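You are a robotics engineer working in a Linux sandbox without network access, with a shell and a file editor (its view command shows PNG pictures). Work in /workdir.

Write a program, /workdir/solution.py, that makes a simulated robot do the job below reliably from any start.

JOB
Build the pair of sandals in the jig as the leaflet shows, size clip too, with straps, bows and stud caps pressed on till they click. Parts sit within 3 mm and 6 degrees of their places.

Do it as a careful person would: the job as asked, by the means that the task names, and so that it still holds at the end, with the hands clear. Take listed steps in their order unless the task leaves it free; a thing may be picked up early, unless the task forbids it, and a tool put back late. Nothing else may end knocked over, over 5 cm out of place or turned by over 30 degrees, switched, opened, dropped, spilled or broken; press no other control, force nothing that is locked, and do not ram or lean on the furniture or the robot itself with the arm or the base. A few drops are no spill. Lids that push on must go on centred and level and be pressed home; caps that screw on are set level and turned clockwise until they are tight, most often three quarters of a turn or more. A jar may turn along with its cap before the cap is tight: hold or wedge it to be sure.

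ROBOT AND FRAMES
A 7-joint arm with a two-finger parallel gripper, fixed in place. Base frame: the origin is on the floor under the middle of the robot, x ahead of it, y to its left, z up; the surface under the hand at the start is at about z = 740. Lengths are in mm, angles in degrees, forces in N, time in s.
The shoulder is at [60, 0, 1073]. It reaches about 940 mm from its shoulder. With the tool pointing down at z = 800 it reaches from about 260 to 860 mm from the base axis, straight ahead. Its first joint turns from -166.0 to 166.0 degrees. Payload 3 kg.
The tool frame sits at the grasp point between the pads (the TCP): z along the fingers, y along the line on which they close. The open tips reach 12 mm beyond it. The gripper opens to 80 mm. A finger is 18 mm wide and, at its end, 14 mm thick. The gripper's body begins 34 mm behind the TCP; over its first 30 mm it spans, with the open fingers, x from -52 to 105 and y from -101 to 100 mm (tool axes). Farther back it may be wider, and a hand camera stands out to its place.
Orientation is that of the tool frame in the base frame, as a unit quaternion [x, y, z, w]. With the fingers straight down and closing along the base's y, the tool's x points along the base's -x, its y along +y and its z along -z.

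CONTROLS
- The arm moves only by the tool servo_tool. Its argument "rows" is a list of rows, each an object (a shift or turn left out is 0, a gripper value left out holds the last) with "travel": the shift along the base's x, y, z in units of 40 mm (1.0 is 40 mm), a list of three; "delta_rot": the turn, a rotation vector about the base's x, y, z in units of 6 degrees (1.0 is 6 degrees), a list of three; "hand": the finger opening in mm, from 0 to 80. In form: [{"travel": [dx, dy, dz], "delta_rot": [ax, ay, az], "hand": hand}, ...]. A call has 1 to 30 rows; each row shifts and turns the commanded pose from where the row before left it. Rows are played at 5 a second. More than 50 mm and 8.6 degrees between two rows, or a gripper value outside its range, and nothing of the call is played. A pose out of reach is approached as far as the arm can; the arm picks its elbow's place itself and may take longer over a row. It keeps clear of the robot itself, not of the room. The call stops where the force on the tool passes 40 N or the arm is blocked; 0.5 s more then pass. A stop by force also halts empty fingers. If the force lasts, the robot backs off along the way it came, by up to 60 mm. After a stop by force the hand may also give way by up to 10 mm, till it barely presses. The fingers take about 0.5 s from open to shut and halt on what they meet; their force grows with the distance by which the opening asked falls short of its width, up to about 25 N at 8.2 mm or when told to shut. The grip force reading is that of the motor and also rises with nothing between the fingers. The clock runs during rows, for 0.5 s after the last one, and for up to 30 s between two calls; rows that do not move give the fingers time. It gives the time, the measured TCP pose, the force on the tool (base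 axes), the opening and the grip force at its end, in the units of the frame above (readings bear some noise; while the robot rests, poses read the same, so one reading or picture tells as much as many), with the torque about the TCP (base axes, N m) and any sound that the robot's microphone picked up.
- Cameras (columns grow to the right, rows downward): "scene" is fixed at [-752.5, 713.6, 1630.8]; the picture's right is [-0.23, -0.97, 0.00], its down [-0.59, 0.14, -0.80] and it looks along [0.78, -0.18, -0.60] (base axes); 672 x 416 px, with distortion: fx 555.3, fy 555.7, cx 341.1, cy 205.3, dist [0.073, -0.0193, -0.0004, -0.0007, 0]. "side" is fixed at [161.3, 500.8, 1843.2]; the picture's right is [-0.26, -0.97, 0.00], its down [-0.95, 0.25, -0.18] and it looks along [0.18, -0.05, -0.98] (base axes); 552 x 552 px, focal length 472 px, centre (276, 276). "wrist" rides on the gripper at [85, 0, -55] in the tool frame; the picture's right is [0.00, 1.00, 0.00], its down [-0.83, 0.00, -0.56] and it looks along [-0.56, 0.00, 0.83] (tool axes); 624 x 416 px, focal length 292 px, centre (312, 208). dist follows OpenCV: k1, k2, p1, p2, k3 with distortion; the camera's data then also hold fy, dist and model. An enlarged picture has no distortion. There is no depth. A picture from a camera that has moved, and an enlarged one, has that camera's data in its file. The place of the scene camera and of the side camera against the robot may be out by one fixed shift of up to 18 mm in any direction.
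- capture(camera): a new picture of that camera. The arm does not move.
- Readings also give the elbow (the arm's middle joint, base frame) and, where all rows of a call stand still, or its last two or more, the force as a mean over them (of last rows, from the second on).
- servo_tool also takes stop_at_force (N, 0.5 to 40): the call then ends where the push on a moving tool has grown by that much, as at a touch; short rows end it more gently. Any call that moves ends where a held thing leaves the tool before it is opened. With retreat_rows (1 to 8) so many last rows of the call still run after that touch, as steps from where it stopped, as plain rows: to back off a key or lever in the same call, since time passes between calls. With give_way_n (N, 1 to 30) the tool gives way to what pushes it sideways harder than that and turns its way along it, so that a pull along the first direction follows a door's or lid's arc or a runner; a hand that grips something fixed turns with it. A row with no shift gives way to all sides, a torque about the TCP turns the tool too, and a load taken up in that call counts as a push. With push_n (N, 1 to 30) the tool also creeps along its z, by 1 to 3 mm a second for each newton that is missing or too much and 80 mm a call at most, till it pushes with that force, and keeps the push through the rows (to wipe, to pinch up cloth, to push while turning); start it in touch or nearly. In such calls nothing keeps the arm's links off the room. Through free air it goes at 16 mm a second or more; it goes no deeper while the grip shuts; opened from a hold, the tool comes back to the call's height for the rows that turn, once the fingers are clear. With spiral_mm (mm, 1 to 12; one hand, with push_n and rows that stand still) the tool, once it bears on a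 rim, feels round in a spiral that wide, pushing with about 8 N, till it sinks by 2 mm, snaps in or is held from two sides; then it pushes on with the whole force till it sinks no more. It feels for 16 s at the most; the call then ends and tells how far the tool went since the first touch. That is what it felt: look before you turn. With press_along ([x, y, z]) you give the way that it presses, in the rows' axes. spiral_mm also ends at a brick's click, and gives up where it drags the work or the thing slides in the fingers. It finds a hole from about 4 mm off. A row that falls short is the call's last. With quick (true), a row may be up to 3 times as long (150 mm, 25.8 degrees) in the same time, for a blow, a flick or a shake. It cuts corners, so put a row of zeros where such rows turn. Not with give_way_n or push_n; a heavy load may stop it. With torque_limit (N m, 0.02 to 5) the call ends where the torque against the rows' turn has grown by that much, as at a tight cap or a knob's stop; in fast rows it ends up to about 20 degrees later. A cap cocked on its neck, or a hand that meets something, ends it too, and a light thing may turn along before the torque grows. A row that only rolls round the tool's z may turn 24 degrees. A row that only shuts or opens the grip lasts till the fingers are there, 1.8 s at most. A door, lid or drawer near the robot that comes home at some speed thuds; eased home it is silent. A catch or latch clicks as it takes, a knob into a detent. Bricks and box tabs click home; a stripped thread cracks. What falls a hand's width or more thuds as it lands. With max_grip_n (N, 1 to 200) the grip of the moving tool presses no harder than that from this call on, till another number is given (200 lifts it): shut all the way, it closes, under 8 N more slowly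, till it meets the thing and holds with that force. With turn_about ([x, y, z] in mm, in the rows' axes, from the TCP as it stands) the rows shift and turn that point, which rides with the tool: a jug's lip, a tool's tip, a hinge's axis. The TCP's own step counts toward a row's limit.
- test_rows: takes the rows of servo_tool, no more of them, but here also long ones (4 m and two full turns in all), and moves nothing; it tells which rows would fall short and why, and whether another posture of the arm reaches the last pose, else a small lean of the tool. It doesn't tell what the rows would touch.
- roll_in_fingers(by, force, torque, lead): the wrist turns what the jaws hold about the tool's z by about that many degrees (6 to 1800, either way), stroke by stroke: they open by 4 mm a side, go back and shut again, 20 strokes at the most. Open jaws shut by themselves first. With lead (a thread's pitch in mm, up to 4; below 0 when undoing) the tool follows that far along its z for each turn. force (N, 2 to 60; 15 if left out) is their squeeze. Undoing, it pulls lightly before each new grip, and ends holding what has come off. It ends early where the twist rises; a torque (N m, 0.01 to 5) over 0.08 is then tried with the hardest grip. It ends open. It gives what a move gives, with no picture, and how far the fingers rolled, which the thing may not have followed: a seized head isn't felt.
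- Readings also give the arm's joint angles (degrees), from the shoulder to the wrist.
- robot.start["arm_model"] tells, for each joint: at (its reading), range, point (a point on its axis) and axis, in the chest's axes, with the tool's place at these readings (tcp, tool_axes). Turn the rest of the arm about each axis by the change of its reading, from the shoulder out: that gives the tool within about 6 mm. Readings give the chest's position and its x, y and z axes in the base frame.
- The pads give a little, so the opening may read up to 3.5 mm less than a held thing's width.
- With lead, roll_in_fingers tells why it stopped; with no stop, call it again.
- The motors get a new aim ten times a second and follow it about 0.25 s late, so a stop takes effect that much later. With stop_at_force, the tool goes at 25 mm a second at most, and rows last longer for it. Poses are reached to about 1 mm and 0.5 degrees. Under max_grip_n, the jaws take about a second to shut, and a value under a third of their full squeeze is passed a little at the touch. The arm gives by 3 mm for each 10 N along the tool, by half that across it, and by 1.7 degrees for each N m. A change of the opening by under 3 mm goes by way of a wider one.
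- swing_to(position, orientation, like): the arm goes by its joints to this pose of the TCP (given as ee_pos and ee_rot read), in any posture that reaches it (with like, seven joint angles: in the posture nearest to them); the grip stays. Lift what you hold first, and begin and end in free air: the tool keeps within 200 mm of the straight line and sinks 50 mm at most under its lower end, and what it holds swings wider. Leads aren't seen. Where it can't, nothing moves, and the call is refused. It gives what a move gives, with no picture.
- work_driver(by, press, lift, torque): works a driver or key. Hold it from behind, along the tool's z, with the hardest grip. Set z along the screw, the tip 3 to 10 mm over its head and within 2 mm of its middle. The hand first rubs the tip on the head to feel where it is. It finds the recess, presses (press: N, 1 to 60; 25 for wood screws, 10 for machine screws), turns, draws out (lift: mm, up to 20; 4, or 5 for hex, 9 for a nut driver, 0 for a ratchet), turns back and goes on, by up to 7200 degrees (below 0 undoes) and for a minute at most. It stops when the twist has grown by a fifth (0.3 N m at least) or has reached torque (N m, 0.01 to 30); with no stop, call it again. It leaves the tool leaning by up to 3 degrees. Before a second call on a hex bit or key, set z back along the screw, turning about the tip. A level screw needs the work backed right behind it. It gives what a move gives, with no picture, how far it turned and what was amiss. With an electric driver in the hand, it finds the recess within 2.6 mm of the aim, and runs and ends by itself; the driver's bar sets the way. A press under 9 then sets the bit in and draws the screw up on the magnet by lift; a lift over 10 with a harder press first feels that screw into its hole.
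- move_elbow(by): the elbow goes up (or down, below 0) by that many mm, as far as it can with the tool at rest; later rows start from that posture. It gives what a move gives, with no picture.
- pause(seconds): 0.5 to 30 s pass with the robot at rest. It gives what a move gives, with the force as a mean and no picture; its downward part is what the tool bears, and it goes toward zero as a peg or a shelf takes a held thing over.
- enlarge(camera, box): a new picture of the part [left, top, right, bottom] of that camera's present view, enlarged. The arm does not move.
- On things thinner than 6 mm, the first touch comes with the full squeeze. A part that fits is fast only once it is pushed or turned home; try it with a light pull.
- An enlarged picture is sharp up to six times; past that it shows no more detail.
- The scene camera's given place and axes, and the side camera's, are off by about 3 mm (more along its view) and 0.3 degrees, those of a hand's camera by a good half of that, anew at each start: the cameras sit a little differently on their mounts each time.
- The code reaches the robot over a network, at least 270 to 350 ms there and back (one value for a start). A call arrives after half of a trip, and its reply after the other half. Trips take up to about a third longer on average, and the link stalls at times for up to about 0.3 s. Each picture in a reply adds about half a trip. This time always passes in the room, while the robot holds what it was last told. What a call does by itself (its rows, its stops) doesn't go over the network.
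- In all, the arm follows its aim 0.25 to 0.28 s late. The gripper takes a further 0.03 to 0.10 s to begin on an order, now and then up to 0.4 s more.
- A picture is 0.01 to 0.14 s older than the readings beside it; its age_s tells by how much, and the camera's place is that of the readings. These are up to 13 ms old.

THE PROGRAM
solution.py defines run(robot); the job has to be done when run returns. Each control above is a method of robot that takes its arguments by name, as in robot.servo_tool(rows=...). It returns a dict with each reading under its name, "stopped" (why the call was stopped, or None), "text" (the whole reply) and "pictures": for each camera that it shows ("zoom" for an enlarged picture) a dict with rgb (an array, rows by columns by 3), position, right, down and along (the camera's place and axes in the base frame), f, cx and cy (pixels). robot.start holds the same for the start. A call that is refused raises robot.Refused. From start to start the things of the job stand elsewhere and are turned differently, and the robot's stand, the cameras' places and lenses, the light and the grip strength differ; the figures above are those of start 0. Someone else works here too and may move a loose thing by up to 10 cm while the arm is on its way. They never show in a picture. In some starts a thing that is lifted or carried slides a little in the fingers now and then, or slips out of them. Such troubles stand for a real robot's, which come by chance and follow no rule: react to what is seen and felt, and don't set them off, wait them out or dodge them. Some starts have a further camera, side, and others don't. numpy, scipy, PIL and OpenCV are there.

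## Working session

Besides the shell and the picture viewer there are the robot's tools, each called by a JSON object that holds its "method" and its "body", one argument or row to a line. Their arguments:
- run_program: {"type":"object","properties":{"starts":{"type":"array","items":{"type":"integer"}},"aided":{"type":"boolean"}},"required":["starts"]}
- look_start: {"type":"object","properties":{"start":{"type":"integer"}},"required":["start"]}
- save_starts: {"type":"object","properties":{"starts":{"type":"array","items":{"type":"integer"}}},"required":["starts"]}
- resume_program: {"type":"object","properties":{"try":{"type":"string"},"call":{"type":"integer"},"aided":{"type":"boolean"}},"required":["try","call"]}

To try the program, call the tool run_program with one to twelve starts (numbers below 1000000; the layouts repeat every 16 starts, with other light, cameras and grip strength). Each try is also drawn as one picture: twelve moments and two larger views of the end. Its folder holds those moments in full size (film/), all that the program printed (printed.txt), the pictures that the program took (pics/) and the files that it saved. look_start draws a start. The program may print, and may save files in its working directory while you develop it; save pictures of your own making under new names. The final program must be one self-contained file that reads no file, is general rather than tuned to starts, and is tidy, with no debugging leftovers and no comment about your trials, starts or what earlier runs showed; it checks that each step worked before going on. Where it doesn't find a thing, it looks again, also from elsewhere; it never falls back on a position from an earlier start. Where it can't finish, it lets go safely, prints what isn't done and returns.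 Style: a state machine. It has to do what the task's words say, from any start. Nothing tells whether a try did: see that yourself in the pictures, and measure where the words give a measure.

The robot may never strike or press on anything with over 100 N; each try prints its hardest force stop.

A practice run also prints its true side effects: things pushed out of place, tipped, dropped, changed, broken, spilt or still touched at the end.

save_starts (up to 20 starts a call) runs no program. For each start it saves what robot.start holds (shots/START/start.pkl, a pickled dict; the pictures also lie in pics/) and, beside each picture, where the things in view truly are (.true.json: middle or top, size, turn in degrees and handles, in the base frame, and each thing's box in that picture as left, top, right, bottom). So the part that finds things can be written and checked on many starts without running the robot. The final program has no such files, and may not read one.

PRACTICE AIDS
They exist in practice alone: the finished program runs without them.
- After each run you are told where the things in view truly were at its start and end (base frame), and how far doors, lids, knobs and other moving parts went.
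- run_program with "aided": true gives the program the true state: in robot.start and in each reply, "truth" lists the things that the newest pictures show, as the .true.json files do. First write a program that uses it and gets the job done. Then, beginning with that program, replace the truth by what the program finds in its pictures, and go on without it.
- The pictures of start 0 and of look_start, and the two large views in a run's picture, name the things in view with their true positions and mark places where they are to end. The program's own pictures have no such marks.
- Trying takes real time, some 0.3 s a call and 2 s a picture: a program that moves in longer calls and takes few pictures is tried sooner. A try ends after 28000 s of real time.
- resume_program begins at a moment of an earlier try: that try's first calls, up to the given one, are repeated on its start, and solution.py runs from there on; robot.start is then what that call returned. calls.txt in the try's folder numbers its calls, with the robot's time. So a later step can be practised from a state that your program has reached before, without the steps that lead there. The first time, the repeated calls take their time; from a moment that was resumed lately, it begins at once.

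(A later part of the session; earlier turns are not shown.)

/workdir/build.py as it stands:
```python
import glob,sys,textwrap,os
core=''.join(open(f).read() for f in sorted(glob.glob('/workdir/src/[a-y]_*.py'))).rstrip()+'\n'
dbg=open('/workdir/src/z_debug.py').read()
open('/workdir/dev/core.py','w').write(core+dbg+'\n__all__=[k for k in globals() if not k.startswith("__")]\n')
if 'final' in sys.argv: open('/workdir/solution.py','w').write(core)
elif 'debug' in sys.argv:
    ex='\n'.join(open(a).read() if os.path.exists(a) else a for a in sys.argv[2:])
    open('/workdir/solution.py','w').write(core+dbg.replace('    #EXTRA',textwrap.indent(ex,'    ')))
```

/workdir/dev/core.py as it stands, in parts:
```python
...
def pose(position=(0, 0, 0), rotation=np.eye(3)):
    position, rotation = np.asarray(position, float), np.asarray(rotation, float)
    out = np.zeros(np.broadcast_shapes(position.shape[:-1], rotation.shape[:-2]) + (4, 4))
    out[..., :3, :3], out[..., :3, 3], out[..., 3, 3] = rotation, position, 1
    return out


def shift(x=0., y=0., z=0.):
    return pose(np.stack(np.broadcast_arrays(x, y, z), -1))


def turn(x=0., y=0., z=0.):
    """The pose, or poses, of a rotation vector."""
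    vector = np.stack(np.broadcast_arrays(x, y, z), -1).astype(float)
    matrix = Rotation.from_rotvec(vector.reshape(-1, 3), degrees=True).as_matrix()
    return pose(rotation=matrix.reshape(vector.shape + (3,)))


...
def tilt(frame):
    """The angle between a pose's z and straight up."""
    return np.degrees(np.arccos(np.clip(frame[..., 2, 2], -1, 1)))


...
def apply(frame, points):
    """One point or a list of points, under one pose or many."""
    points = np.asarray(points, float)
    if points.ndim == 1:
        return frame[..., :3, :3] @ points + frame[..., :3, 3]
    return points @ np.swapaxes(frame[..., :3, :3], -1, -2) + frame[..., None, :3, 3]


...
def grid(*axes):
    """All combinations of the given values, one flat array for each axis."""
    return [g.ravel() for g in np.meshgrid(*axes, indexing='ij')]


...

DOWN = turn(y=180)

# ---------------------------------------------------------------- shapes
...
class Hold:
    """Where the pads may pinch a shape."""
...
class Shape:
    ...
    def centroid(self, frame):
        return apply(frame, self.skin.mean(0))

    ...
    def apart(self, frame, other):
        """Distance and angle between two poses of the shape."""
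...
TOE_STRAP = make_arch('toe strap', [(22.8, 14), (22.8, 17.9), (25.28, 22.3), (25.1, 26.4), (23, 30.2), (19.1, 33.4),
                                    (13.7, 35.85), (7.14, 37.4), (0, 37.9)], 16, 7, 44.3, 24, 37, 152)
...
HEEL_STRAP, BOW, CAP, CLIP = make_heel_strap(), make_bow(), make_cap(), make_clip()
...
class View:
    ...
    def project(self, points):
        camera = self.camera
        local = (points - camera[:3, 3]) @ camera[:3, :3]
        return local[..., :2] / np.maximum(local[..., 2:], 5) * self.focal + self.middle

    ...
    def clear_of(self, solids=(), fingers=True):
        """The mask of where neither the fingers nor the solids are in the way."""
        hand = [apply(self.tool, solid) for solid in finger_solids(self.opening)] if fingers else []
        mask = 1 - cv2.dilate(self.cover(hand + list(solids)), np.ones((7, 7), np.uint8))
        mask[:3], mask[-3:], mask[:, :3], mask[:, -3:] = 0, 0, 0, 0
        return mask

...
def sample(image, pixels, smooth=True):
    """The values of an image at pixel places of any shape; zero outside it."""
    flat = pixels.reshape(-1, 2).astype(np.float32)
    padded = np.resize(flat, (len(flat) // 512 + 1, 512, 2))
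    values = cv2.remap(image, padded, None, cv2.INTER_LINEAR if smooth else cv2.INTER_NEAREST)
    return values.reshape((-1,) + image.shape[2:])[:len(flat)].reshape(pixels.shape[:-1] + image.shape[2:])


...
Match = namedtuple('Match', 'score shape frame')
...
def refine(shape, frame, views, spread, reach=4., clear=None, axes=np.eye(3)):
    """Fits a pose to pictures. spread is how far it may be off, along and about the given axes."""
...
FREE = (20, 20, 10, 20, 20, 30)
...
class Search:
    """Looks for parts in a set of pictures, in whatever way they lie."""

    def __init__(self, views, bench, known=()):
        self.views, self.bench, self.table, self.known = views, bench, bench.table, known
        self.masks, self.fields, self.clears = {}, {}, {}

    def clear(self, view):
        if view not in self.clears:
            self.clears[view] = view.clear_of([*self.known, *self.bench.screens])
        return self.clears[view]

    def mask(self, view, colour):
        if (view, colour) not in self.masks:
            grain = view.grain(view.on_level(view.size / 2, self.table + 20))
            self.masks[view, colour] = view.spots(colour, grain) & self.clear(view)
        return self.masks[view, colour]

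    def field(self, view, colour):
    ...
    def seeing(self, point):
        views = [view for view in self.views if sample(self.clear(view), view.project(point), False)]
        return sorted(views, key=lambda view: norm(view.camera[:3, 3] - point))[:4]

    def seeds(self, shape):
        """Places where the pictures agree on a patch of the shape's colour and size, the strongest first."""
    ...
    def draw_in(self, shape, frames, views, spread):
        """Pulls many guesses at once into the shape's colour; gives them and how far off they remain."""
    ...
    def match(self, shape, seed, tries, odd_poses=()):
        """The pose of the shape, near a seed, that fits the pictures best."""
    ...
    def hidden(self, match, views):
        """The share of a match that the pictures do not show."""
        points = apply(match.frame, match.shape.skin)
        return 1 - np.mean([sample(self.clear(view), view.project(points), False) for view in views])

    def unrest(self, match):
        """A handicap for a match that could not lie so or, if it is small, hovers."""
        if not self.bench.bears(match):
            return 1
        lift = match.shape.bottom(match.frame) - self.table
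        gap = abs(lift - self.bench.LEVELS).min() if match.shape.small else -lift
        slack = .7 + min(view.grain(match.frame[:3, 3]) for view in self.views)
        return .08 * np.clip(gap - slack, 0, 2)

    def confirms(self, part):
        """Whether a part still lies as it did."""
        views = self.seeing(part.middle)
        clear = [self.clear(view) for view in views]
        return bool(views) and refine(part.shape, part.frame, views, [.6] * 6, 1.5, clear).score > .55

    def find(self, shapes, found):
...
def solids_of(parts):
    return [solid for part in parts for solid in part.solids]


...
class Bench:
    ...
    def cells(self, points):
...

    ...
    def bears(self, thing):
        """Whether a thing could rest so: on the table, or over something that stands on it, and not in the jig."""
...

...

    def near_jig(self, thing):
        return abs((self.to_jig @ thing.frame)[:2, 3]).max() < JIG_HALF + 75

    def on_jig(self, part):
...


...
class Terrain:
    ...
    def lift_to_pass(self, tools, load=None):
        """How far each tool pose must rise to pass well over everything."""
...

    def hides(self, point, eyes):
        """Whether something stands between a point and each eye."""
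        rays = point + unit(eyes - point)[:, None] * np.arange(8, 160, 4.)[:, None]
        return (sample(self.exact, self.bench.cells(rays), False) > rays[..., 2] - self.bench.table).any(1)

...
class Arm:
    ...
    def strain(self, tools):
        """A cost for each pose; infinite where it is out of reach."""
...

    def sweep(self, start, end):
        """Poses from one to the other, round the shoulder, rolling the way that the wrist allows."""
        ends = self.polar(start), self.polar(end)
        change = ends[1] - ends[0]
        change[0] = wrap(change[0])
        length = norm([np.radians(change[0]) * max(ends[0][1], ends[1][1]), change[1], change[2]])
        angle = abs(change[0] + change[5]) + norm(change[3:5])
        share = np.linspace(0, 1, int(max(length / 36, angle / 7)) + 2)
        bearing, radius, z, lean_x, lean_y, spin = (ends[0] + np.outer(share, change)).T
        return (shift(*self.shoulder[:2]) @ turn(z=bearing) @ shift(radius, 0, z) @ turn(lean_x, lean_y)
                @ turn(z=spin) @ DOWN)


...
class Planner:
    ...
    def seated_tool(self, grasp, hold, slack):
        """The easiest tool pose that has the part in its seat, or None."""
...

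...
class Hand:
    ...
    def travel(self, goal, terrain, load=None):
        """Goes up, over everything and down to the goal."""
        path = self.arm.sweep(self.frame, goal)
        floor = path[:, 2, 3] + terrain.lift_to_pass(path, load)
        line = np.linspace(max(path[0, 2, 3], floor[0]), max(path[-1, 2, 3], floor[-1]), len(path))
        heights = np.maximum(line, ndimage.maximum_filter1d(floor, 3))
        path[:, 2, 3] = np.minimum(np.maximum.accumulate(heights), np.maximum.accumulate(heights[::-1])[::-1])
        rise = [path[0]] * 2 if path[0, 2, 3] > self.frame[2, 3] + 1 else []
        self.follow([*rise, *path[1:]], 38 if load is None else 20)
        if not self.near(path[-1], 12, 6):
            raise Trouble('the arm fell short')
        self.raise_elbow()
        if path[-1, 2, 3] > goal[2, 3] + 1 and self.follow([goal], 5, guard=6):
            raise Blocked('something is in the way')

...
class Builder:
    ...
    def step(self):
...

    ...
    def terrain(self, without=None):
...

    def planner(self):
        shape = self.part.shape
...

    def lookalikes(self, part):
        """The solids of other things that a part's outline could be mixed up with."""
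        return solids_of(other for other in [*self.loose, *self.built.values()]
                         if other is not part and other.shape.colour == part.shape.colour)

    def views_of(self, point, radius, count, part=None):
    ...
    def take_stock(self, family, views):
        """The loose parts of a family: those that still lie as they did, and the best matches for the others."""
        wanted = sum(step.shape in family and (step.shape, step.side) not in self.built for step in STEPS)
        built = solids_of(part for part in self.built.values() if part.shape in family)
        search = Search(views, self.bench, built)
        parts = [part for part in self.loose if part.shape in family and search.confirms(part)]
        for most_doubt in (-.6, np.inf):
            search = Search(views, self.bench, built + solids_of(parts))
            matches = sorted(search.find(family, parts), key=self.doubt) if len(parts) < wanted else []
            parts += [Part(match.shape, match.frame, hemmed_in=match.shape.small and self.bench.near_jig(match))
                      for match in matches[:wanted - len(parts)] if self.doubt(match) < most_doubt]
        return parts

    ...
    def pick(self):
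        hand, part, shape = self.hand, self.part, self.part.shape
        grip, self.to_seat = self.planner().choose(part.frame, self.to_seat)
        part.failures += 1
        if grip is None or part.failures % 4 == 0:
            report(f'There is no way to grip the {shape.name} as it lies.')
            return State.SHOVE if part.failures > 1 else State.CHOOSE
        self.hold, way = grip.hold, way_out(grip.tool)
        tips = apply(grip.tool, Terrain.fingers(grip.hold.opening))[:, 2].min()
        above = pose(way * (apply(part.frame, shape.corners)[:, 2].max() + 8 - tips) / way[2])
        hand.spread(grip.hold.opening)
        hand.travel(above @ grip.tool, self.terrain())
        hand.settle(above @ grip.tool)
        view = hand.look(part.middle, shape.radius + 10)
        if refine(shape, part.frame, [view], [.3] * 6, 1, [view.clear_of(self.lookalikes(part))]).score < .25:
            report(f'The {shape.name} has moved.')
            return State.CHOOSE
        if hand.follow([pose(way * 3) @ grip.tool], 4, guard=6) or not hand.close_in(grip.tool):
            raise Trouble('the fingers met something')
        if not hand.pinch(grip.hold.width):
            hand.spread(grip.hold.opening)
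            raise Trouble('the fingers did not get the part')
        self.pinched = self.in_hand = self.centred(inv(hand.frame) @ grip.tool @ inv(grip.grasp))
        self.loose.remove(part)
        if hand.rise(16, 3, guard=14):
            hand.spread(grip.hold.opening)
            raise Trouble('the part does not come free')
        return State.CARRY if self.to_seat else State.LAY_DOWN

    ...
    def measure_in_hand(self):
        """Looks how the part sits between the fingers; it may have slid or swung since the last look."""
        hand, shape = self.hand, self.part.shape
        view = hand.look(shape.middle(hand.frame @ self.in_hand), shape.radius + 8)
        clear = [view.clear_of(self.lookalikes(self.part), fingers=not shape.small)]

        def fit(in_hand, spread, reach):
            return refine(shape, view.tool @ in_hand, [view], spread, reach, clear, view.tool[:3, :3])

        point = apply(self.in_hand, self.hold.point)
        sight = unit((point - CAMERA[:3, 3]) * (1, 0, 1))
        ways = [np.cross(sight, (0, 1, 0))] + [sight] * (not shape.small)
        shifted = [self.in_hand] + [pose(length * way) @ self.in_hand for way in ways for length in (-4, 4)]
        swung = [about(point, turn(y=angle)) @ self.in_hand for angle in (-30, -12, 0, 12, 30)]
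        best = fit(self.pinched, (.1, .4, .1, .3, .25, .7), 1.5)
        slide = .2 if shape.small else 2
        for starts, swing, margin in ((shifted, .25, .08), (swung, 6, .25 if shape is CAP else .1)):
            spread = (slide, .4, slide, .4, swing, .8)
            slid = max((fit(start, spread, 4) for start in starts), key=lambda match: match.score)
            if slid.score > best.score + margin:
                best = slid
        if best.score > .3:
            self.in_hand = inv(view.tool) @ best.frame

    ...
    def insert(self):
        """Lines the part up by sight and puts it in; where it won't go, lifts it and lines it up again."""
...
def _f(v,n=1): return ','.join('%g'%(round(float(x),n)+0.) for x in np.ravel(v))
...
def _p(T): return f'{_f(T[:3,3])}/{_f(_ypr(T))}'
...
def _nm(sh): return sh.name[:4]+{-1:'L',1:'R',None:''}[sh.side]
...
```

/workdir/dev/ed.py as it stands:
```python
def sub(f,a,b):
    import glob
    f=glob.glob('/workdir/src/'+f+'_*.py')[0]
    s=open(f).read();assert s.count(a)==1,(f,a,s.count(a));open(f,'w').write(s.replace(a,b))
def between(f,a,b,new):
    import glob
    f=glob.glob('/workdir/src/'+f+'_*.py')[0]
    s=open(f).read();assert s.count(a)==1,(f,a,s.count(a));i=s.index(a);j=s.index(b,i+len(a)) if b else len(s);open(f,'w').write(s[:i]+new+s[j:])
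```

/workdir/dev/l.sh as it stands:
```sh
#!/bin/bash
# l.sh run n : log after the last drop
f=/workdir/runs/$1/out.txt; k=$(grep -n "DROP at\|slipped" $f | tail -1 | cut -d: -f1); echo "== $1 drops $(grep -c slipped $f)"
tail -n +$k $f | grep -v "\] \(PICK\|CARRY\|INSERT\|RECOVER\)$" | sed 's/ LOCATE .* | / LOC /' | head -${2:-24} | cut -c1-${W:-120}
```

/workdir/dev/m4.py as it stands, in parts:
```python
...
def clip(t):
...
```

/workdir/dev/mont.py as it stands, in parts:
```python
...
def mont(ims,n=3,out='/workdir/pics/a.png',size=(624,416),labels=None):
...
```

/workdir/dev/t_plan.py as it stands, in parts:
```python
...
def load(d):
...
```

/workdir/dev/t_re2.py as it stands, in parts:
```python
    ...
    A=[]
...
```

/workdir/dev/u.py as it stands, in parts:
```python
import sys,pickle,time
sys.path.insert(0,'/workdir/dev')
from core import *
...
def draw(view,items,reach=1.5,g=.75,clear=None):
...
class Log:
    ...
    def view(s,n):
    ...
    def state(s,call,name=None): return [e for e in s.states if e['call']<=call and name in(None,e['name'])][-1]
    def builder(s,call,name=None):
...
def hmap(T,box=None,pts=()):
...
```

```bash
cd /workdir && cat > /tmp/e2.py <<'EOF'
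import sys; sys.path.insert(0,'dev')
from ed import *
sub('c','''    def near_jig(self, thing):''','''    def hazard(self, points):
        """How bad it is for a part to fall at each point: worst onto the sandals, or over the table's edge."""
        x, y, _ = np.moveaxis(apply(self.to_jig, points), -1, 0)
        sandals = np.clip((90 - abs(x)) / 30, 0, 1) * np.clip((125 - abs(y + 25)) / 30, 0, 1)
        return .1 + sandals + sample(self.brink, self.cells(points)) ** 4

    def near_jig(self, thing):''')
sub('c','''    def hides(self, point, eyes):''','''    def route(self, start, end, load):
        """Tool poses that carry a load round the sandals rather than across them, where that is safer."""
        bench, middle = self.bench, load.mean(0)
        bends = [[]] + [apply(bench.jig, [(x, y, 0), (next_x, y, 0)])
                        for x, next_x, y in zip(*grid(range(-110, 111, 55), range(-110, 111, 55), (-160, 115)))]
        tracks = [even_steps([apply(start, middle), *corners, apply(end, middle)], 8) for corners in bends]
        for track in sorted(tracks, key=lambda track: bench.hazard(track).sum()):
            path = self.arm.sweep(start, end, len(track) / 2.3)
            offsets = even_steps(track, count=len(path)) - apply(path, middle)
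            path = pose(offsets * (1, 1, 0)) @ path
            if np.isfinite(self.arm.strain(path[1:-1])).all():
                return path
        return self.arm.sweep(start, end)

    def hides(self, point, eyes):''')
sub('c','def sweep(self, start, end):','def sweep(self, start, end, least_steps=0):')
sub('c','int(max(length / 36, angle / 7)) + 2','int(max(length / 36, angle / 7, least_steps)) + 2')
sub('a','''DOWN = turn(y=180)
''','''def even_steps(corners, step=None, count=None):
    """Evenly spaced points along a line through the corners, as seen from above: so far apart, or so many."""
    corners = np.array(corners)
    along = np.r_[0, np.cumsum(norm(np.diff(corners[:, :2], axis=0), axis=1))]
    places = np.linspace(0, along[-1], count or int(along[-1] / step) + 2)
    return np.column_stack([np.interp(places, along, values) for values in corners.T])


DOWN = turn(y=180)
''')
EOF
python3 /tmp/e2.py && python3 - <<'EOF'
import sys; sys.path.insert(0,'/workdir/dev')
from ed import *
sub('d','        path = self.arm.sweep(self.frame, goal)\n        floor','        path = self.arm.sweep(self.frame, goal) if load is None else terrain.route(self.frame, goal, load)\n        floor')
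EOF
python3 build.py && cd dev && cat > t_rt.py <<'EOF'
from u import *
ims=[]
for r in sys.argv[1:]:
    L=Log(r); im=None; tot=np.zeros(2); o=[]
    for e in L.states:
        if e['name']!='CARRY': continue
        b=L.builder(e['call'],'CARRY'); b.hold=Hold(*b.hold) if isinstance(b.hold,tuple) else b.hold
        tool=b.planner().seated_tool(inv(b.in_hand),b.hold,1.5)
        if tool is None: continue
        T=b.terrain(); load=apply(b.in_hand,b.part.shape.skin); goal=shift(z=b.step.depth+12)@tool
        if im is None: im=hmap(T)
        P=[b.hand.arm.sweep(b.hand.frame,goal),T.route(b.hand.frame,goal,load)]
        h=[b.bench.hazard(even_steps(apply(p,load.mean(0)),8)).sum() for p in P]; tot+=h
        z=[(apply(p,load)[...,2].min(1)+T.lift_to_pass(p,load)).max()-b.bench.table for p in P]
        o.append(f'{_nm(b.part.shape)} h{_f(h,0)} z{_f(z,0)} n{len(P[1])} st{norm(np.diff(P[1][:,:2,3],axis=0),axis=1).max():.0f}')
        q=b.bench.cells(apply(P[1],load.mean(0))); q[:,1]=len(im)-1-q[:,1]; cv2.polylines(im,[q.astype(np.int32)],False,(255,255,255))
    print(r,tot,' | '.join(o)); ims.append(im[130:420,100:600])
mont(ims,2,size=(750,435))
EOF
python3 t_rt.py 033_start57 035_start64 035_start69 033_start62
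```

```text
033_start57 [313.3  259.46] outsL h20,15 z56,63 n32 st18 | outsR h20,15 z56,56 n32 st18 | midsL h8,8 z56,56 n15 st16 | midsR h7,7 z63,63 n14 st17 | footL h22,17 z80,80 n37 st18 | footR h22,16 z75,80 n38 st18 | toe  h8,8 z56,59 n27 st10 | toe  h12,14 z58,58 n19 st17 | inst h7,7 z84,80 n14 st17 | inst h7,7 z84,80 n15 st16 | inst h6,6 z84,80 n12 st16 | heel h12,11 z96,96 n15 st17 | heel h12,10 z96,96 n21 st17 | bow h26,19 z96,96 n21 st15 | bow h17,15 z97,95 n25 st18 | stud h25,19 z96,96 n20 st17 | stud h14,11 z96,96 n15 st16 | stud h14,11 z96,97 n15 st16 | size h27,17 z103,104 n24 st17 | size h27,28 z103,104 n46 st18
035_start64 [320.72 260.1 ] outsL h20,15 z63,63 n32 st18 | outsR h20,15 z56,58 n33 st17 | midsL h7,8 z56,56 n15 st17 | midsR h8,8 z63,63 n16 st16 | footL h25,19 z79,79 n39 st18 | footR h22,17 z80,80 n38 st18 | toe  h15,11 z56,59 n20 st17 | toe  h20,12 z56,63 n27 st17 | toe  h14,12 z76,72 n29 st18 | toe  h7,7 z61,61 n25 st7 | inst h7,7 z85,81 n14 st17 | inst h7,7 z84,83 n14 st17 | inst h6,6 z84,84 n9 st15 | heel h18,13 z96,96 n16 st14 | heel h10,9 z96,96 n25 st11 | heel h23,15 z94,96 n20 st17 | bow h12,13 z96,96 n19 st18 | bow h8,8 z86,86 n11 st16 | stud h11,13 z97,97 n16 st17 | stud h26,21 z104,97 n43 st18 | stud h22,13 z102,97 n25 st18 | size h12,12 z103,103 n21 st5
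035_start69 [326.77 265.82] outsL h20,15 z63,63 n33 st18 | outsL h2,2 z56,56 n2 st3 | outsR h19,15 z56,63 n32 st17 | midsL h7,7 z56,56 n14 st16 | midsR h7,8 z63,63 n15 st17 | footL h24,19 z80,80 n38 st18 | footR h21,16 z75,80 n37 st18 | footR h19,14 z57,63 n28 st18 | toe  h9,9 z56,56 n12 st16 | toe  h7,8 z61,61 n22 st7 | toe  h10,9 z67,59 n33 st10 | inst h7,7 z84,80 n14 st17 | inst h7,6 z84,83 n11 st16 | inst h7,7 z84,80 n13 st17 | heel h25,15 z96,96 n23 st17 | heel h26,24 z91,96 n44 st18 | bow h8,7 z88,88 n12 st15 | bow h30,23 z96,96 n21 st17 | bow h26,17 z96,96 n16 st17 | stud h9,9 z96,96 n22 st18 | stud h12,13 z97,97 n19 st17 | size h24,15 z104,104 n18 st18
033_start62 [285.51 241.48] outsL h21,16 z56,63 n35 st18 | outsR h20,15 z56,63 n33 st17 | midsL h8,8 z57,57 n16 st17 | midsR h8,9 z63,63 n16 st17 | footL h24,19 z78,78 n39 st18 | footR h22,17 z56,63 n38 st18 | toe  h21,14 z56,56 n23 st17 | toe  h23,20 z140,155 n42 st11 | toe  h12,12 z79,80 n21 st17 | inst h8,8 z84,84 n34 st8 | inst h7,7 z83,79 n13 st16 | inst h7,7 z84,80 n13 st16 | heel h13,15 z56,56 n19 st18 | heel h13,14 z56,56 n19 st18 | heel h12,11 z94,94 n22 st17 | bow h10,12 z96,96 n16 st17 | bow h7,7 z90,90 n13 st16 | stud h5,5 z97,97 n19 st4 | stud h15,11 z96,96 n16 st17 | size h29,17 z103,104 n27 st17
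```

```bash
cd /workdir && python3 - <<'EOF'
import sys; sys.path.insert(0,'/workdir/dev')
from ed import *
between('c','    def hazard(self, points):','    def near_jig','')
sub('c','''        bench, middle = self.bench, load.mean(0)
        bends''','''        bench, middle = self.bench, load.mean(0)
        sandals = np.clip((90 - abs(bench.x)) / 30, 0, 1) * np.clip((125 - abs(bench.y + 25)) / 30, 0, 1)
        hazard = .1 + sandals * ((sandals * self.exact).max() > 45) + bench.brink ** 4
        bends''')
sub('c','key=lambda track: bench.hazard(track).sum()','key=lambda track: sample(hazard, bench.cells(track)).sum()')
sub('c','"""Tool poses that carry a load round the sandals rather than across them, where that is safer."""','"""Tool poses that keep a load away from where it would be lost if it fell: the straps, the table\'s edge."""')
EOF
python3 build.py; cd dev; python3 t_re2.py 035_start66:234 035_start68:654 035_start68:742; W=160 ./l.sh 035_start66 12; W=160 ./l.sh 035_start68 14
```

```text
3 surveys
== 035_start66 drops 1
!! carry: the part slipped from the fingers
[c234 v66] SURVEY
  heel(167,170,8)t49 heel(-245,145,7)t49 toe (-250,-206,23) toe (257,161,22) inst(-257,75,34) inst(248,51,34) bow(49,-183,6) bow(-113,-129,6) stud(-16,189,7)t90
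[c255 v76] SURVEY
  heel(167,170,8)t49 heel(-245,145,7)t49 toe (-250,-206,23) toe (257,161,22) inst(-257,75,34) inst(248,51,34) bow(49,-183,6) bow(-113,-129,6) stud(-16,189,7)t90
[c275 v86] SURVEY
  heel(167,170,8)t49 heel(-245,145,7)t49 toe (-250,-206,23) toe (257,161,22) inst(-257,75,34) inst(248,51,34) bow(49,-183,6) bow(-113,-129,6) stud(-16,189,7)t90
[c295 v96] SURVEY
  heel(167,170,8)t49 heel(-245,145,7)t49 toe (-250,-206,23) toe (257,161,22) inst(-257,75,34) inst(248,51,34) bow(49,-183,6) bow(-113,-129,6) stud(-16,189,7)t90
[c315 v106] SURVEY
  heel(167,170,8)t49 heel(-245,145,7)t49 toe (-250,-206,23) toe (257,161,22) inst(-257,75,34) inst(248,51,34) bow(49,-183,6) bow(-113,-129,6) stud(-16,189,7)t90
[c335 v116] SURVEY
== 035_start68 drops 3
!! carry: the part slipped from the fingers
[c654 v169] SURVEY
  heel(-290,151,7)t49 toe (-480,80,22)t138 bow(-7,144,5) bow(4,-180,5) size(139,-219,7) stud(203,-203,6) stud(-232,-214,5) 
[c675 v179] LOC heel strap try 2 968s
  -> heel -319.6,151.7,2.7/89.1,49.1,-0.1  toe :0.25 inst:0.19 heel:0.87 
  grip cost 22 hold 2 pad 0,4 lean 24 strain 6 VIA 1s
[c694 v183] LAY_DOWN
  v183 in hand 0.16/0.79 moved -4.7,0,0.8/-0.3,-3.1,-0.3 w 2.5 
[c704 v185] LOC heel strap try 3 997s
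  -> heel -191.1,175.6,2.6/25.3,49.1,0  toe :0.29 inst:0.20 heel:0.87 
  grip cost 2 hold 0 pad 0,4 lean 24 strain 0  1s
    c731 spiral [0.4, 0.7, -0.8] it sank and bears again, or is held fr F 0.4,-0.1,0.4 w 47.7
  press True 5-0 aim 0,-0.3,18.3/0,-0.1,0 end -1.3,-0.5,-0.1/-0.6,-0.6,-0.1
[c733 v191] VERIFY
```

```bash
cd /workdir/dev && cat v.py mont.py && python3 - <<'EOF'
from u import *
ims=[]
for r,v0,p in (('035_start66',66,(-40,0,30)),('035_start68',169,(0,0,30))):
    L=Log(r)
    for k in (1,2,6,7):
        v=L.view(v0+k); c=v.project(apply(L.jig,p)).astype(int); im=(255*(v.rgb[...,::-1]/255)**.75).astype(np.uint8)
        im=cv2.copyMakeBorder(im,200,200,200,200,0)[c[1]+90:c[1]+310,c[0]+90:c[0]+310]; ims.append(im)
    print([(t['name'],_f(apply(inv(L.jig),t['centre'])),t['tilt'],t['yaw']) for t in L.raw[v0+6]['truth'] if 'foot' in t['name'] or 'heel' in t['name']])
mont(ims,4,size=(400,400))
EOF
```

```text
from u import *
# v.py run view[:call] ...   draws the parts as known at the state at that call
L=None;ims=[];lab=[]
for a in sys.argv[1:]:
    if '_' in a: L=Log(a);continue
    n,_,c=a.partition(':');v=L.view(int(n));I=[]
    if c=='h': e=[e for e in L.E if e['kind']=='inhand' and e['view']==int(n)][0];I=[(_SH[e['shape']],v.tool@e['after'])]
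    elif c: b=L.builder(int(c));I=[(p.shape,p.frame) for p in [*b.loose,*b.built.values()]]
    ims.append(draw(v,I,clear=v.clear_of(fingers=c!='h')));lab.append(n)
mont(ims,min(4,len(ims)),size=(468,312) if len(ims)>3 else (624,416),labels=lab)
import cv2,numpy as np,pickle,sys
def mont(ims,n=3,out='/workdir/pics/a.png',size=(624,416),labels=None):
    ims=[cv2.resize(i,size) if i.shape[:2]!=size[::-1] else i.copy() for i in ims]
    if labels:
        for i,l in zip(ims,labels): cv2.putText(i,str(l),(5,18),0,0.6,(0,255,255),2)
    while len(ims)%n: ims.append(np.zeros_like(ims[0]))
    cv2.imwrite(out,np.vstack([np.hstack(ims[j:j+n]) for j in range(0,len(ims),n)]))
if __name__=='__main__':
    L=pickle.load(open(sys.argv[1]+'/log.pkl','rb')); a,b=int(sys.argv[2]),int(sys.argv[3])
    g=float(sys.argv[5]) if len(sys.argv)>5 else 1
    mont([(255*(e['pic']['rgb'][...,::-1]/255.)**g).astype(np.uint8) for e in L[a:b]],out='/workdir/pics/'+sys.argv[4],labels=[f"{i} {L[i]['name']}" for i in range(a,min(b,len(L)))])
[('pink footbed', '-48,0.4,32.7', 0, -45.0), ('pink footbed', '-55.8,9.6,37.7', 0, -44.0), ('heel strap', '-245.3,144,7.7', 49, -74.0), ('heel strap', '166.3,169.3,7.3', 49, 146.0)]
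[('pink footbed', '-45.9,-0.6,33.1', 0, -45.0), ('pink footbed', '50.3,-0.6,33.1', 0, -45.0), ('heel strap', '-289.8,151.6,8.2', 49, 44.0), ('heel strap', '7.1,-9.8,43.1', 77, -60.0)]
```

View /workdir/pics/a.png

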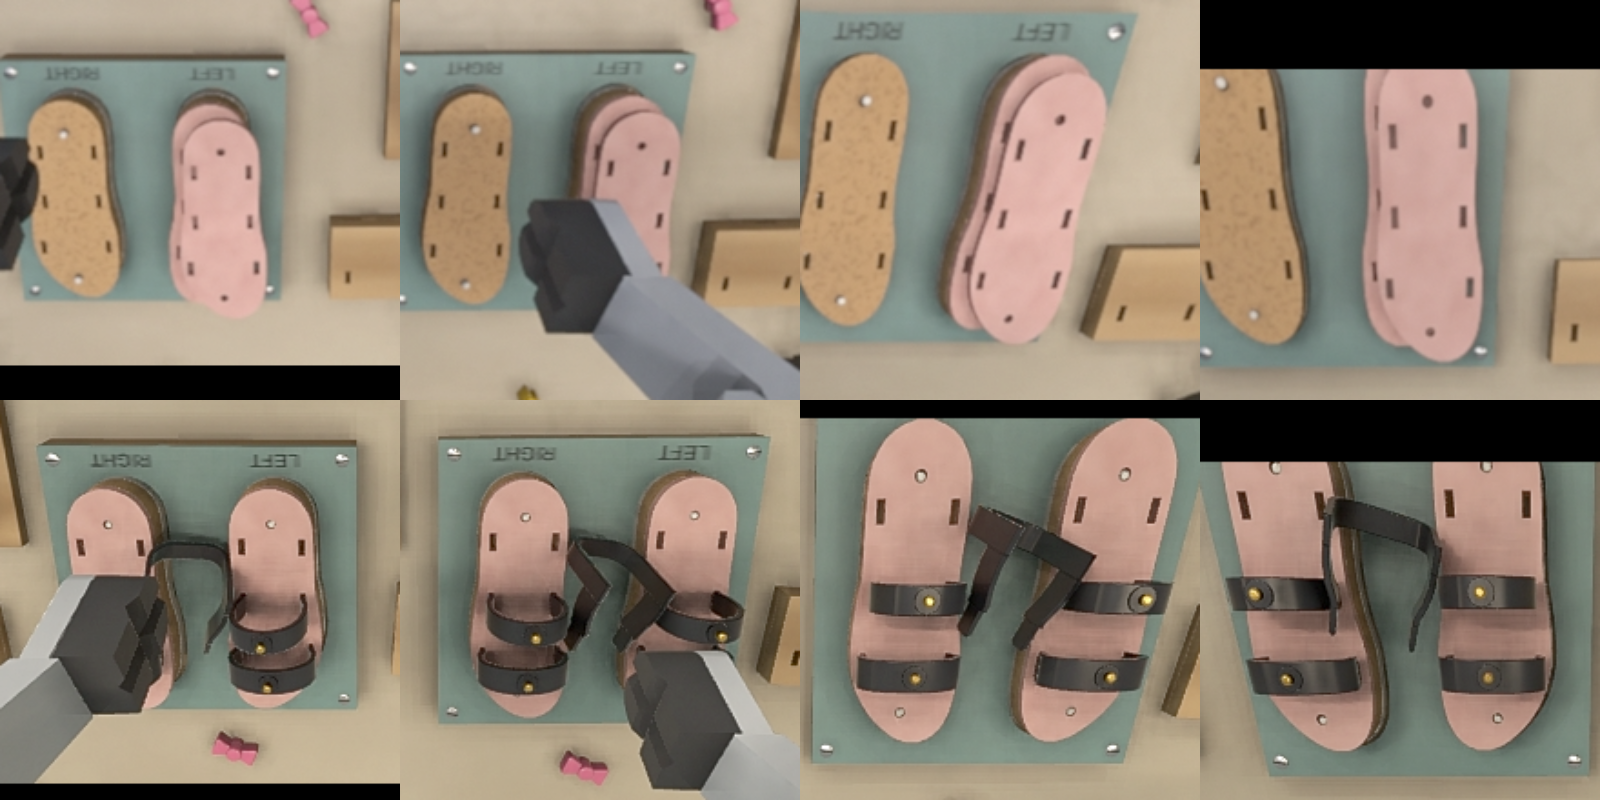

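```bash
cd /workdir && python3 - <<'EOF'
import sys; sys.path.insert(0,'/workdir/dev')
from ed import *
sub('b','''    """Looks for parts in a set of pictures, in whatever way they lie."""

    def __init__(self, views, bench, known=()):
        self.views, self.bench, self.table, self.known = views, bench, bench.table, known
''','''    """Looks for parts in a set of pictures, in whatever way they lie.

    Known parts of the same colour are blanked out, but for soles in the jig: what is sought may lie on them.
    """

    def __init__(self, views, bench, known):
        self.views, self.bench, self.table = views, bench, bench.table
        self.floors = [part for part in known if part.shape.side and bench.on_jig(part)]
        self.screens = bench.screens + solids_of(part for part in known if part not in self.floors)
''')
sub('b','view.clear_of([*self.known, *self.bench.screens])','view.clear_of(self.screens)')
sub('b','''        if not self.bench.bears(match):
''','''        if not self.bench.bears(match) or any(norm((match.frame - part.frame)[:3, 3]) < 4 for part in self.floors):
''')
sub('b','''    def confirms(self, part):
        """Whether a part still lies as it did."""
        views = self.seeing(part.middle)
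        clear = [self.clear(view) for view in views]
        return bool(views) and refine(part.shape, part.frame, views, [.6] * 6, 1.5, clear).score > .55
''','''    def confirms(self, part):
        """Whether a part still lies as it did."""
        views = self.seeing(part.middle)
        clear = [self.clear(view) for view in views]
        return bool(views) and refine(part.shape, part.frame, views, [.6] * 6, 1.5, clear).score > .55
''')
sub('e','''        """The solids of other things that a part's outline could be mixed up with."""
        return solids_of(other for other in [*self.loose, *self.built.values()]
                         if other is not part and other.shape.colour == part.shape.colour)
''','''        """The other parts that a part's outline could be mixed up with."""
        return [other for other in [*self.loose, *self.built.values()]
                if other is not part and other.shape.colour == part.shape.colour]
''')
sub('e','built = solids_of(part for part in self.built.values() if part.shape in family)','built = [part for part in self.built.values() if part.shape in family]')
sub('e','Search(views, self.bench, built + solids_of(parts))','Search(views, self.bench, built + parts)')
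sub('e','''        if refine(shape, part.frame, [view], [.3] * 6, 1, [view.clear_of(self.lookalikes(part))]).score < .25:
''','''        clear = Search([view], self.bench, self.lookalikes(part)).clear(view)
        if refine(shape, part.frame, [view], [.3] * 6, 1, [clear]).score < .25:
''')
sub('e','view.clear_of(self.lookalikes(self.part), fingers=not shape.small)','view.clear_of(solids_of(self.lookalikes(self.part)), fingers=not shape.small)')
EOF
python3 build.py; cd dev; python3 t_re2.py 035_start66:234 035_start66:255; python3 - <<'EOF'
from u import *
L=Log('035_start68')
for c,v0 in ((654,169),(742,L.state(742,'SURVEY')['view'])):
    b=L.builder(c,'SURVEY'); V=[L.view(v0+k) for k in range(10)]; J=b.bench.to_jig
    known=[p for p in [*b.built.values(),*b.loose] if p.shape.colour=='black']
    S=Search(V,b.bench,known); seeds=S.seeds(TOE_STRAP); print([_f(apply(J,s),0) for s in seeds])
    true=apply(L.jig,(7,-10,43))
    for s in seeds:
        if norm(s-true)<45:
            for mode in (0,1):
                t=time.time(); tum=pose(rotation=Rotation.random(400,0).as_matrix())
                m=S.match(HEEL_STRAP,s,3+3*mode,pose(s-HEEL_STRAP.centroid(tum))@tum if mode else ()); vs=S.seeing(s)
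                print(_f(apply(J,s),0),len(vs),mode,'%.2f'%m.score,_f(apply(J,HEEL_STRAP.middle(m.frame)),0),_p(J@m.frame),'hid %.2f'%S.hidden(m,vs),'%.1fs'%(time.time()-t))
EOF
```

```text
035_start66 234 was | now footR(-55,10,38)t0 | last find footR(-55,10,38)t00.77
035_start66 255 was | now footR(-55,10,38)t0 | last find footR(-55,10,38)t00.82
2 surveys
['-8,4,22', '-4,4,40', '8,-36,40', '-4,4,7', '-496,84,7', '-484,64,22', '-468,56,40', '-68,40,7', '44,-88,7', '-492,8,7', '-512,-8,40', '44,-92,22', '-56,-88,22', '-44,-84,7', '-516,-4,22', '-84,36,40', '-80,36,22', '-80,8,22', '32,-92,40', '72,-12,7', '-440,-152,22', '-72,-44,7', '-84,-4,40', '-68,-84,40', '-8,136,7', '-76,-40,22', '80,-36,22', '-504,-192,7', '-84,-44,40', '-496,-192,22']
-8,4,22 4 0 0.00 31,-700,-714 20.1,-689.4,-739.9/45,0,0 hid 1.00 0.2s
-8,4,22 4 1 0.14 -7,17,35 -2.3,40.7,18.4/-106.3,-74,75 hid 0.49 0.4s
-4,4,40 4 0 0.09 3,13,42 25.9,-5.7,38.7/171.4,0,81.5 hid 0.42 0.2s
-4,4,40 4 1 0.18 -3,16,31 0.9,40.8,16.2/-171.9,-89.9,16.7 hid 0.45 0.4s
8,-36,40 4 0 0.15 10,-32,63 4.8,-35.5,91.4/84.1,20.9,170.9 hid 0.16 0.2s
8,-36,40 4 1 0.15 2,-19,32 -1.3,7.8,19.5/19.6,32.3,-13.1 hid 0.26 0.4s
-4,4,7 4 0 0.00 31,-700,-714 20.1,-689.4,-739.9/45,0,0 hid 1.00 0.2s
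-4,4,7 4 1 0.00 31,-700,-714 20.1,-689.4,-739.9/45,0,0 hid 1.00 0.4s
['-8,0,22', '-8,0,40', '-16,0,7', '-480,68,22', '-496,76,7', '-468,60,40', '8,-40,40', '-76,40,7', '44,-88,7', '-512,-8,40', '-48,-84,7', '-84,36,22', '44,-88,22', '-520,-4,22', '-56,-84,22', '56,-100,40', '-84,-8,40', '-68,-88,40', '-504,-192,7', '-84,-32,22', '-524,284,40', '-8,136,7', '72,0,7', '-436,-64,7', '-88,-92,7', '-516,-188,40', '92,-52,40', '-436,-148,22', '-444,-136,7', '80,-44,22']
-8,0,22 4 0 0.11 -6,13,36 1.8,35.4,18.7/-116.2,-71,69.9 hid 0.52 0.2s
-8,0,22 4 1 0.12 -6,10,36 0.6,31.6,17.3/-123.2,-70,61 hid 0.51 0.4s
-8,0,40 4 0 0.23 -3,12,35 0.6,36.9,19.5/107.1,-90,-64.6 hid 0.42 0.2s
-8,0,40 4 1 0.23 -3,12,35 0.6,36.9,19.5/107.1,-90,-64.6 hid 0.42 0.4s
-16,0,7 4 0 0.00 31,-700,-714 20.1,-689.4,-739.9/45,0,0 hid 1.00 0.2s
-16,0,7 4 1 0.00 31,-700,-714 20.1,-689.4,-739.9/45,0,0 hid 1.00 0.4s
8,-40,40 4 0 0.12 -12,-27,52 -34.9,-16.4,37.2/71.8,-90,-174.8 hid 0.33 0.2s
8,-40,40 4 1 0.18 1,-36,27 2,-65.1,21.7/-177.7,49,0 hid 0.25 0.4s
```

```bash
cd /workdir/dev; python3 - <<'EOF'
from u import *
L=Log('035_start68'); H=HEEL_STRAP
for c,v0 in ((654,169),(742,L.state(742,'SURVEY')['view'])):
    b=L.builder(c,'SURVEY'); V=[L.view(v0+k) for k in range(10)]; J=b.bench.to_jig
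    known=[p for p in [*b.built.values(),*b.loose] if p.shape.colour=='black']
    S=Search(V,b.bench,known); seeds=S.seeds(TOE_STRAP)
    true=apply(L.jig,(7,-10,43))
    for s in seeds:
        if norm(s-true)<38:
            vs=S.seeing(s); clear=[S.clear(v) for v in vs]
            tum=pose(rotation=Rotation.random(400,0).as_matrix()); F,costs=S.draw_in(H,pose(s-H.centroid(tum))@tum,vs,FREE)
            hid=np.array([S.hidden(Match(0,H,f),vs) for f in F]); o=np.argsort(costs); o2=np.argsort(np.argsort(costs+2*hid))
            M=[refine(H,F[k],vs,FREE,3,clear) for k in o[:120]]
            print(_f(apply(J,s),0),'min cost %.2f'%costs.min(),*['\n   rank %d/%d cost %.2f hid %.2f score %.2f unrest %g %s t%.0f'%(i,o2[o[i]],costs[o[i]],hid[o[i]],M[i].score,S.unrest(M[i]),_f(apply(J,H.middle(M[i].frame)),0),tilt(M[i].frame)) for i in np.argsort([-m.score for m in M])[:3]])
EOF
```

```text
-8,4,22 min cost 0.53 
   rank 0/4 cost 0.53 hid 0.46 score 0.31 unrest 0 -7,16,35 t85 
   rank 2/6 cost 0.55 hid 0.46 score 0.30 unrest 0 -7,16,35 t86 
   rank 1/5 cost 0.54 hid 0.46 score 0.29 unrest 0 -7,16,35 t85
-4,4,40 min cost 0.44 
   rank 3/18 cost 0.49 hid 0.47 score 0.27 unrest 1 -4,16,32 t85 
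   rank 45/22 cost 0.67 hid 0.39 score 0.26 unrest 1 -6,18,27 t103 
   rank 27/110 cost 0.61 hid 0.52 score 0.25 unrest 0 3,13,39 t89
8,-36,40 min cost 0.93 
   rank 119/314 cost 1.31 hid 0.39 score 0.24 unrest 0 26,-26,75 t124 
   rank 60/2 cost 1.22 hid 0.06 score 0.21 unrest 0 10,-30,47 t155 
   rank 118/51 cost 1.31 hid 0.14 score 0.21 unrest 0 8,-31,48 t155
-8,0,22 min cost 0.44 
   rank 0/7 cost 0.44 hid 0.53 score 0.33 unrest 0 -6,11,35 t80 
   rank 4/23 cost 0.59 hid 0.52 score 0.33 unrest 1 -6,13,35 t84 
   rank 2/10 cost 0.53 hid 0.51 score 0.31 unrest 0 -6,8,36 t80
-8,0,40 min cost 0.55 
   rank 5/8 cost 0.64 hid 0.43 score 0.35 unrest 1 -5,16,30 t89 
   rank 1/1 cost 0.56 hid 0.42 score 0.34 unrest 1 -3,12,28 t97 
   rank 0/2 cost 0.55 hid 0.43 score 0.33 unrest 1 -4,12,29 t95
8,-40,40 min cost 0.97 
   rank 10/85 cost 1.11 hid 0.40 score 0.22 unrest 0 -7,-27,59 t147 
   rank 21/80 cost 1.17 hid 0.36 score 0.21 unrest 0 -6,-27,57 t153 
   rank 14/95 cost 1.12 hid 0.41 score 0.21 unrest 0 -8,-28,60 t146
```

```bash
cd /workdir/dev; python3 - <<'EOF'
from u import *
L=Log('035_start68'); H=HEEL_STRAP
for c,v0 in ((654,169),(742,L.state(742,'SURVEY')['view'])):
    b=L.builder(c,'SURVEY'); V=[L.view(v0+k) for k in range(10)]; J=b.bench.to_jig
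    known=[p for p in [*b.built.values(),*b.loose] if p.shape.colour=='black']
    S=Search(V,b.bench,known); seeds=S.seeds(TOE_STRAP)
    s=apply(L.jig,(3,-14,55)); vs=S.seeing(s); clear=[S.clear(v) for v in vs]
    T=L.jig@turn(z=np.arange(150,211,10))@turn(x=-77); F,costs=S.draw_in(H,pose(s-H.middle(T))@T,vs,FREE)
    M=[refine(H,f,vs,FREE,3,clear) for f in F]; m=max(M,key=lambda m:m.score)
    print(costs,[round(m.score,2) for m in M],_f(apply(J,H.centroid(m.frame)),0),_p(J@m.frame),S.hidden(m,vs))
    for s in seeds[:7]:
        if norm(s-H.centroid(m.frame))<50:
            vs=S.seeing(s); rng=np.random.default_rng(0)
            tum=pose(rotation=Rotation.random(800,0).as_matrix()); F,costs=S.draw_in(H,pose(s-H.centroid(tum)+rng.normal(0,10,(800,3))+(0,0,6))@tum,vs,FREE)
            hid=np.array([S.hidden(Match(0,H,f),vs) for f in F]); good=[k for k in range(800) if H.apart(F[k],m.frame)[0]<5 and H.apart(F[k],m.frame)[1]<15]
            print('  ',_f(apply(J,s),0),len(good),[min([np.argsort(np.argsort(costs+w*hid))[k] for k in good]+[999]) for w in (0,1,2,4)])
mont([draw(v,[(H,m.frame)],clear=S.clear(v))//(2-S.clear(v))[...,None] for v in vs]+[np.dstack([S.mask(v,'black')*255,(1-S.clear(v))*90,S.mask(v,'black')*255]) for v in vs],4,size=(468,312))
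EOF
```

```text
[1.31 1.38 1.39 1.64 1.58 1.38 1.19] [np.float64(0.12), np.float64(0.25), np.float64(0.26), np.float64(0.14), np.float64(0.18), np.float64(0.17), np.float64(0.15)] -1,-16,62 11.8,16.2,44.4/-140.5,-76.1,55.8 0.3597560975609756
   -8,4,22 0 [999, 999, 999, 999]
   -4,4,40 0 [999, 999, 999, 999]
   8,-36,40 0 [999, 999, 999, 999]
[1.11 1.12 1.38 1.31 1.71 1.64 1.61] [np.float64(0.22), np.float64(0.23), np.float64(0.2), np.float64(0.21), np.float64(0.22), np.float64(0.15), np.float64(0.14)] 1,-13,50 14.3,9.4,21.2/-167.9,-55.9,29.4 0.40156794425087106
   -8,0,22 0 [999, 999, 999, 999]
   -8,0,40 0 [999, 999, 999, 999]
   -16,0,7 0 [999, 999, 999, 999]
   8,-40,40 0 [999, 999, 999, 999]
```

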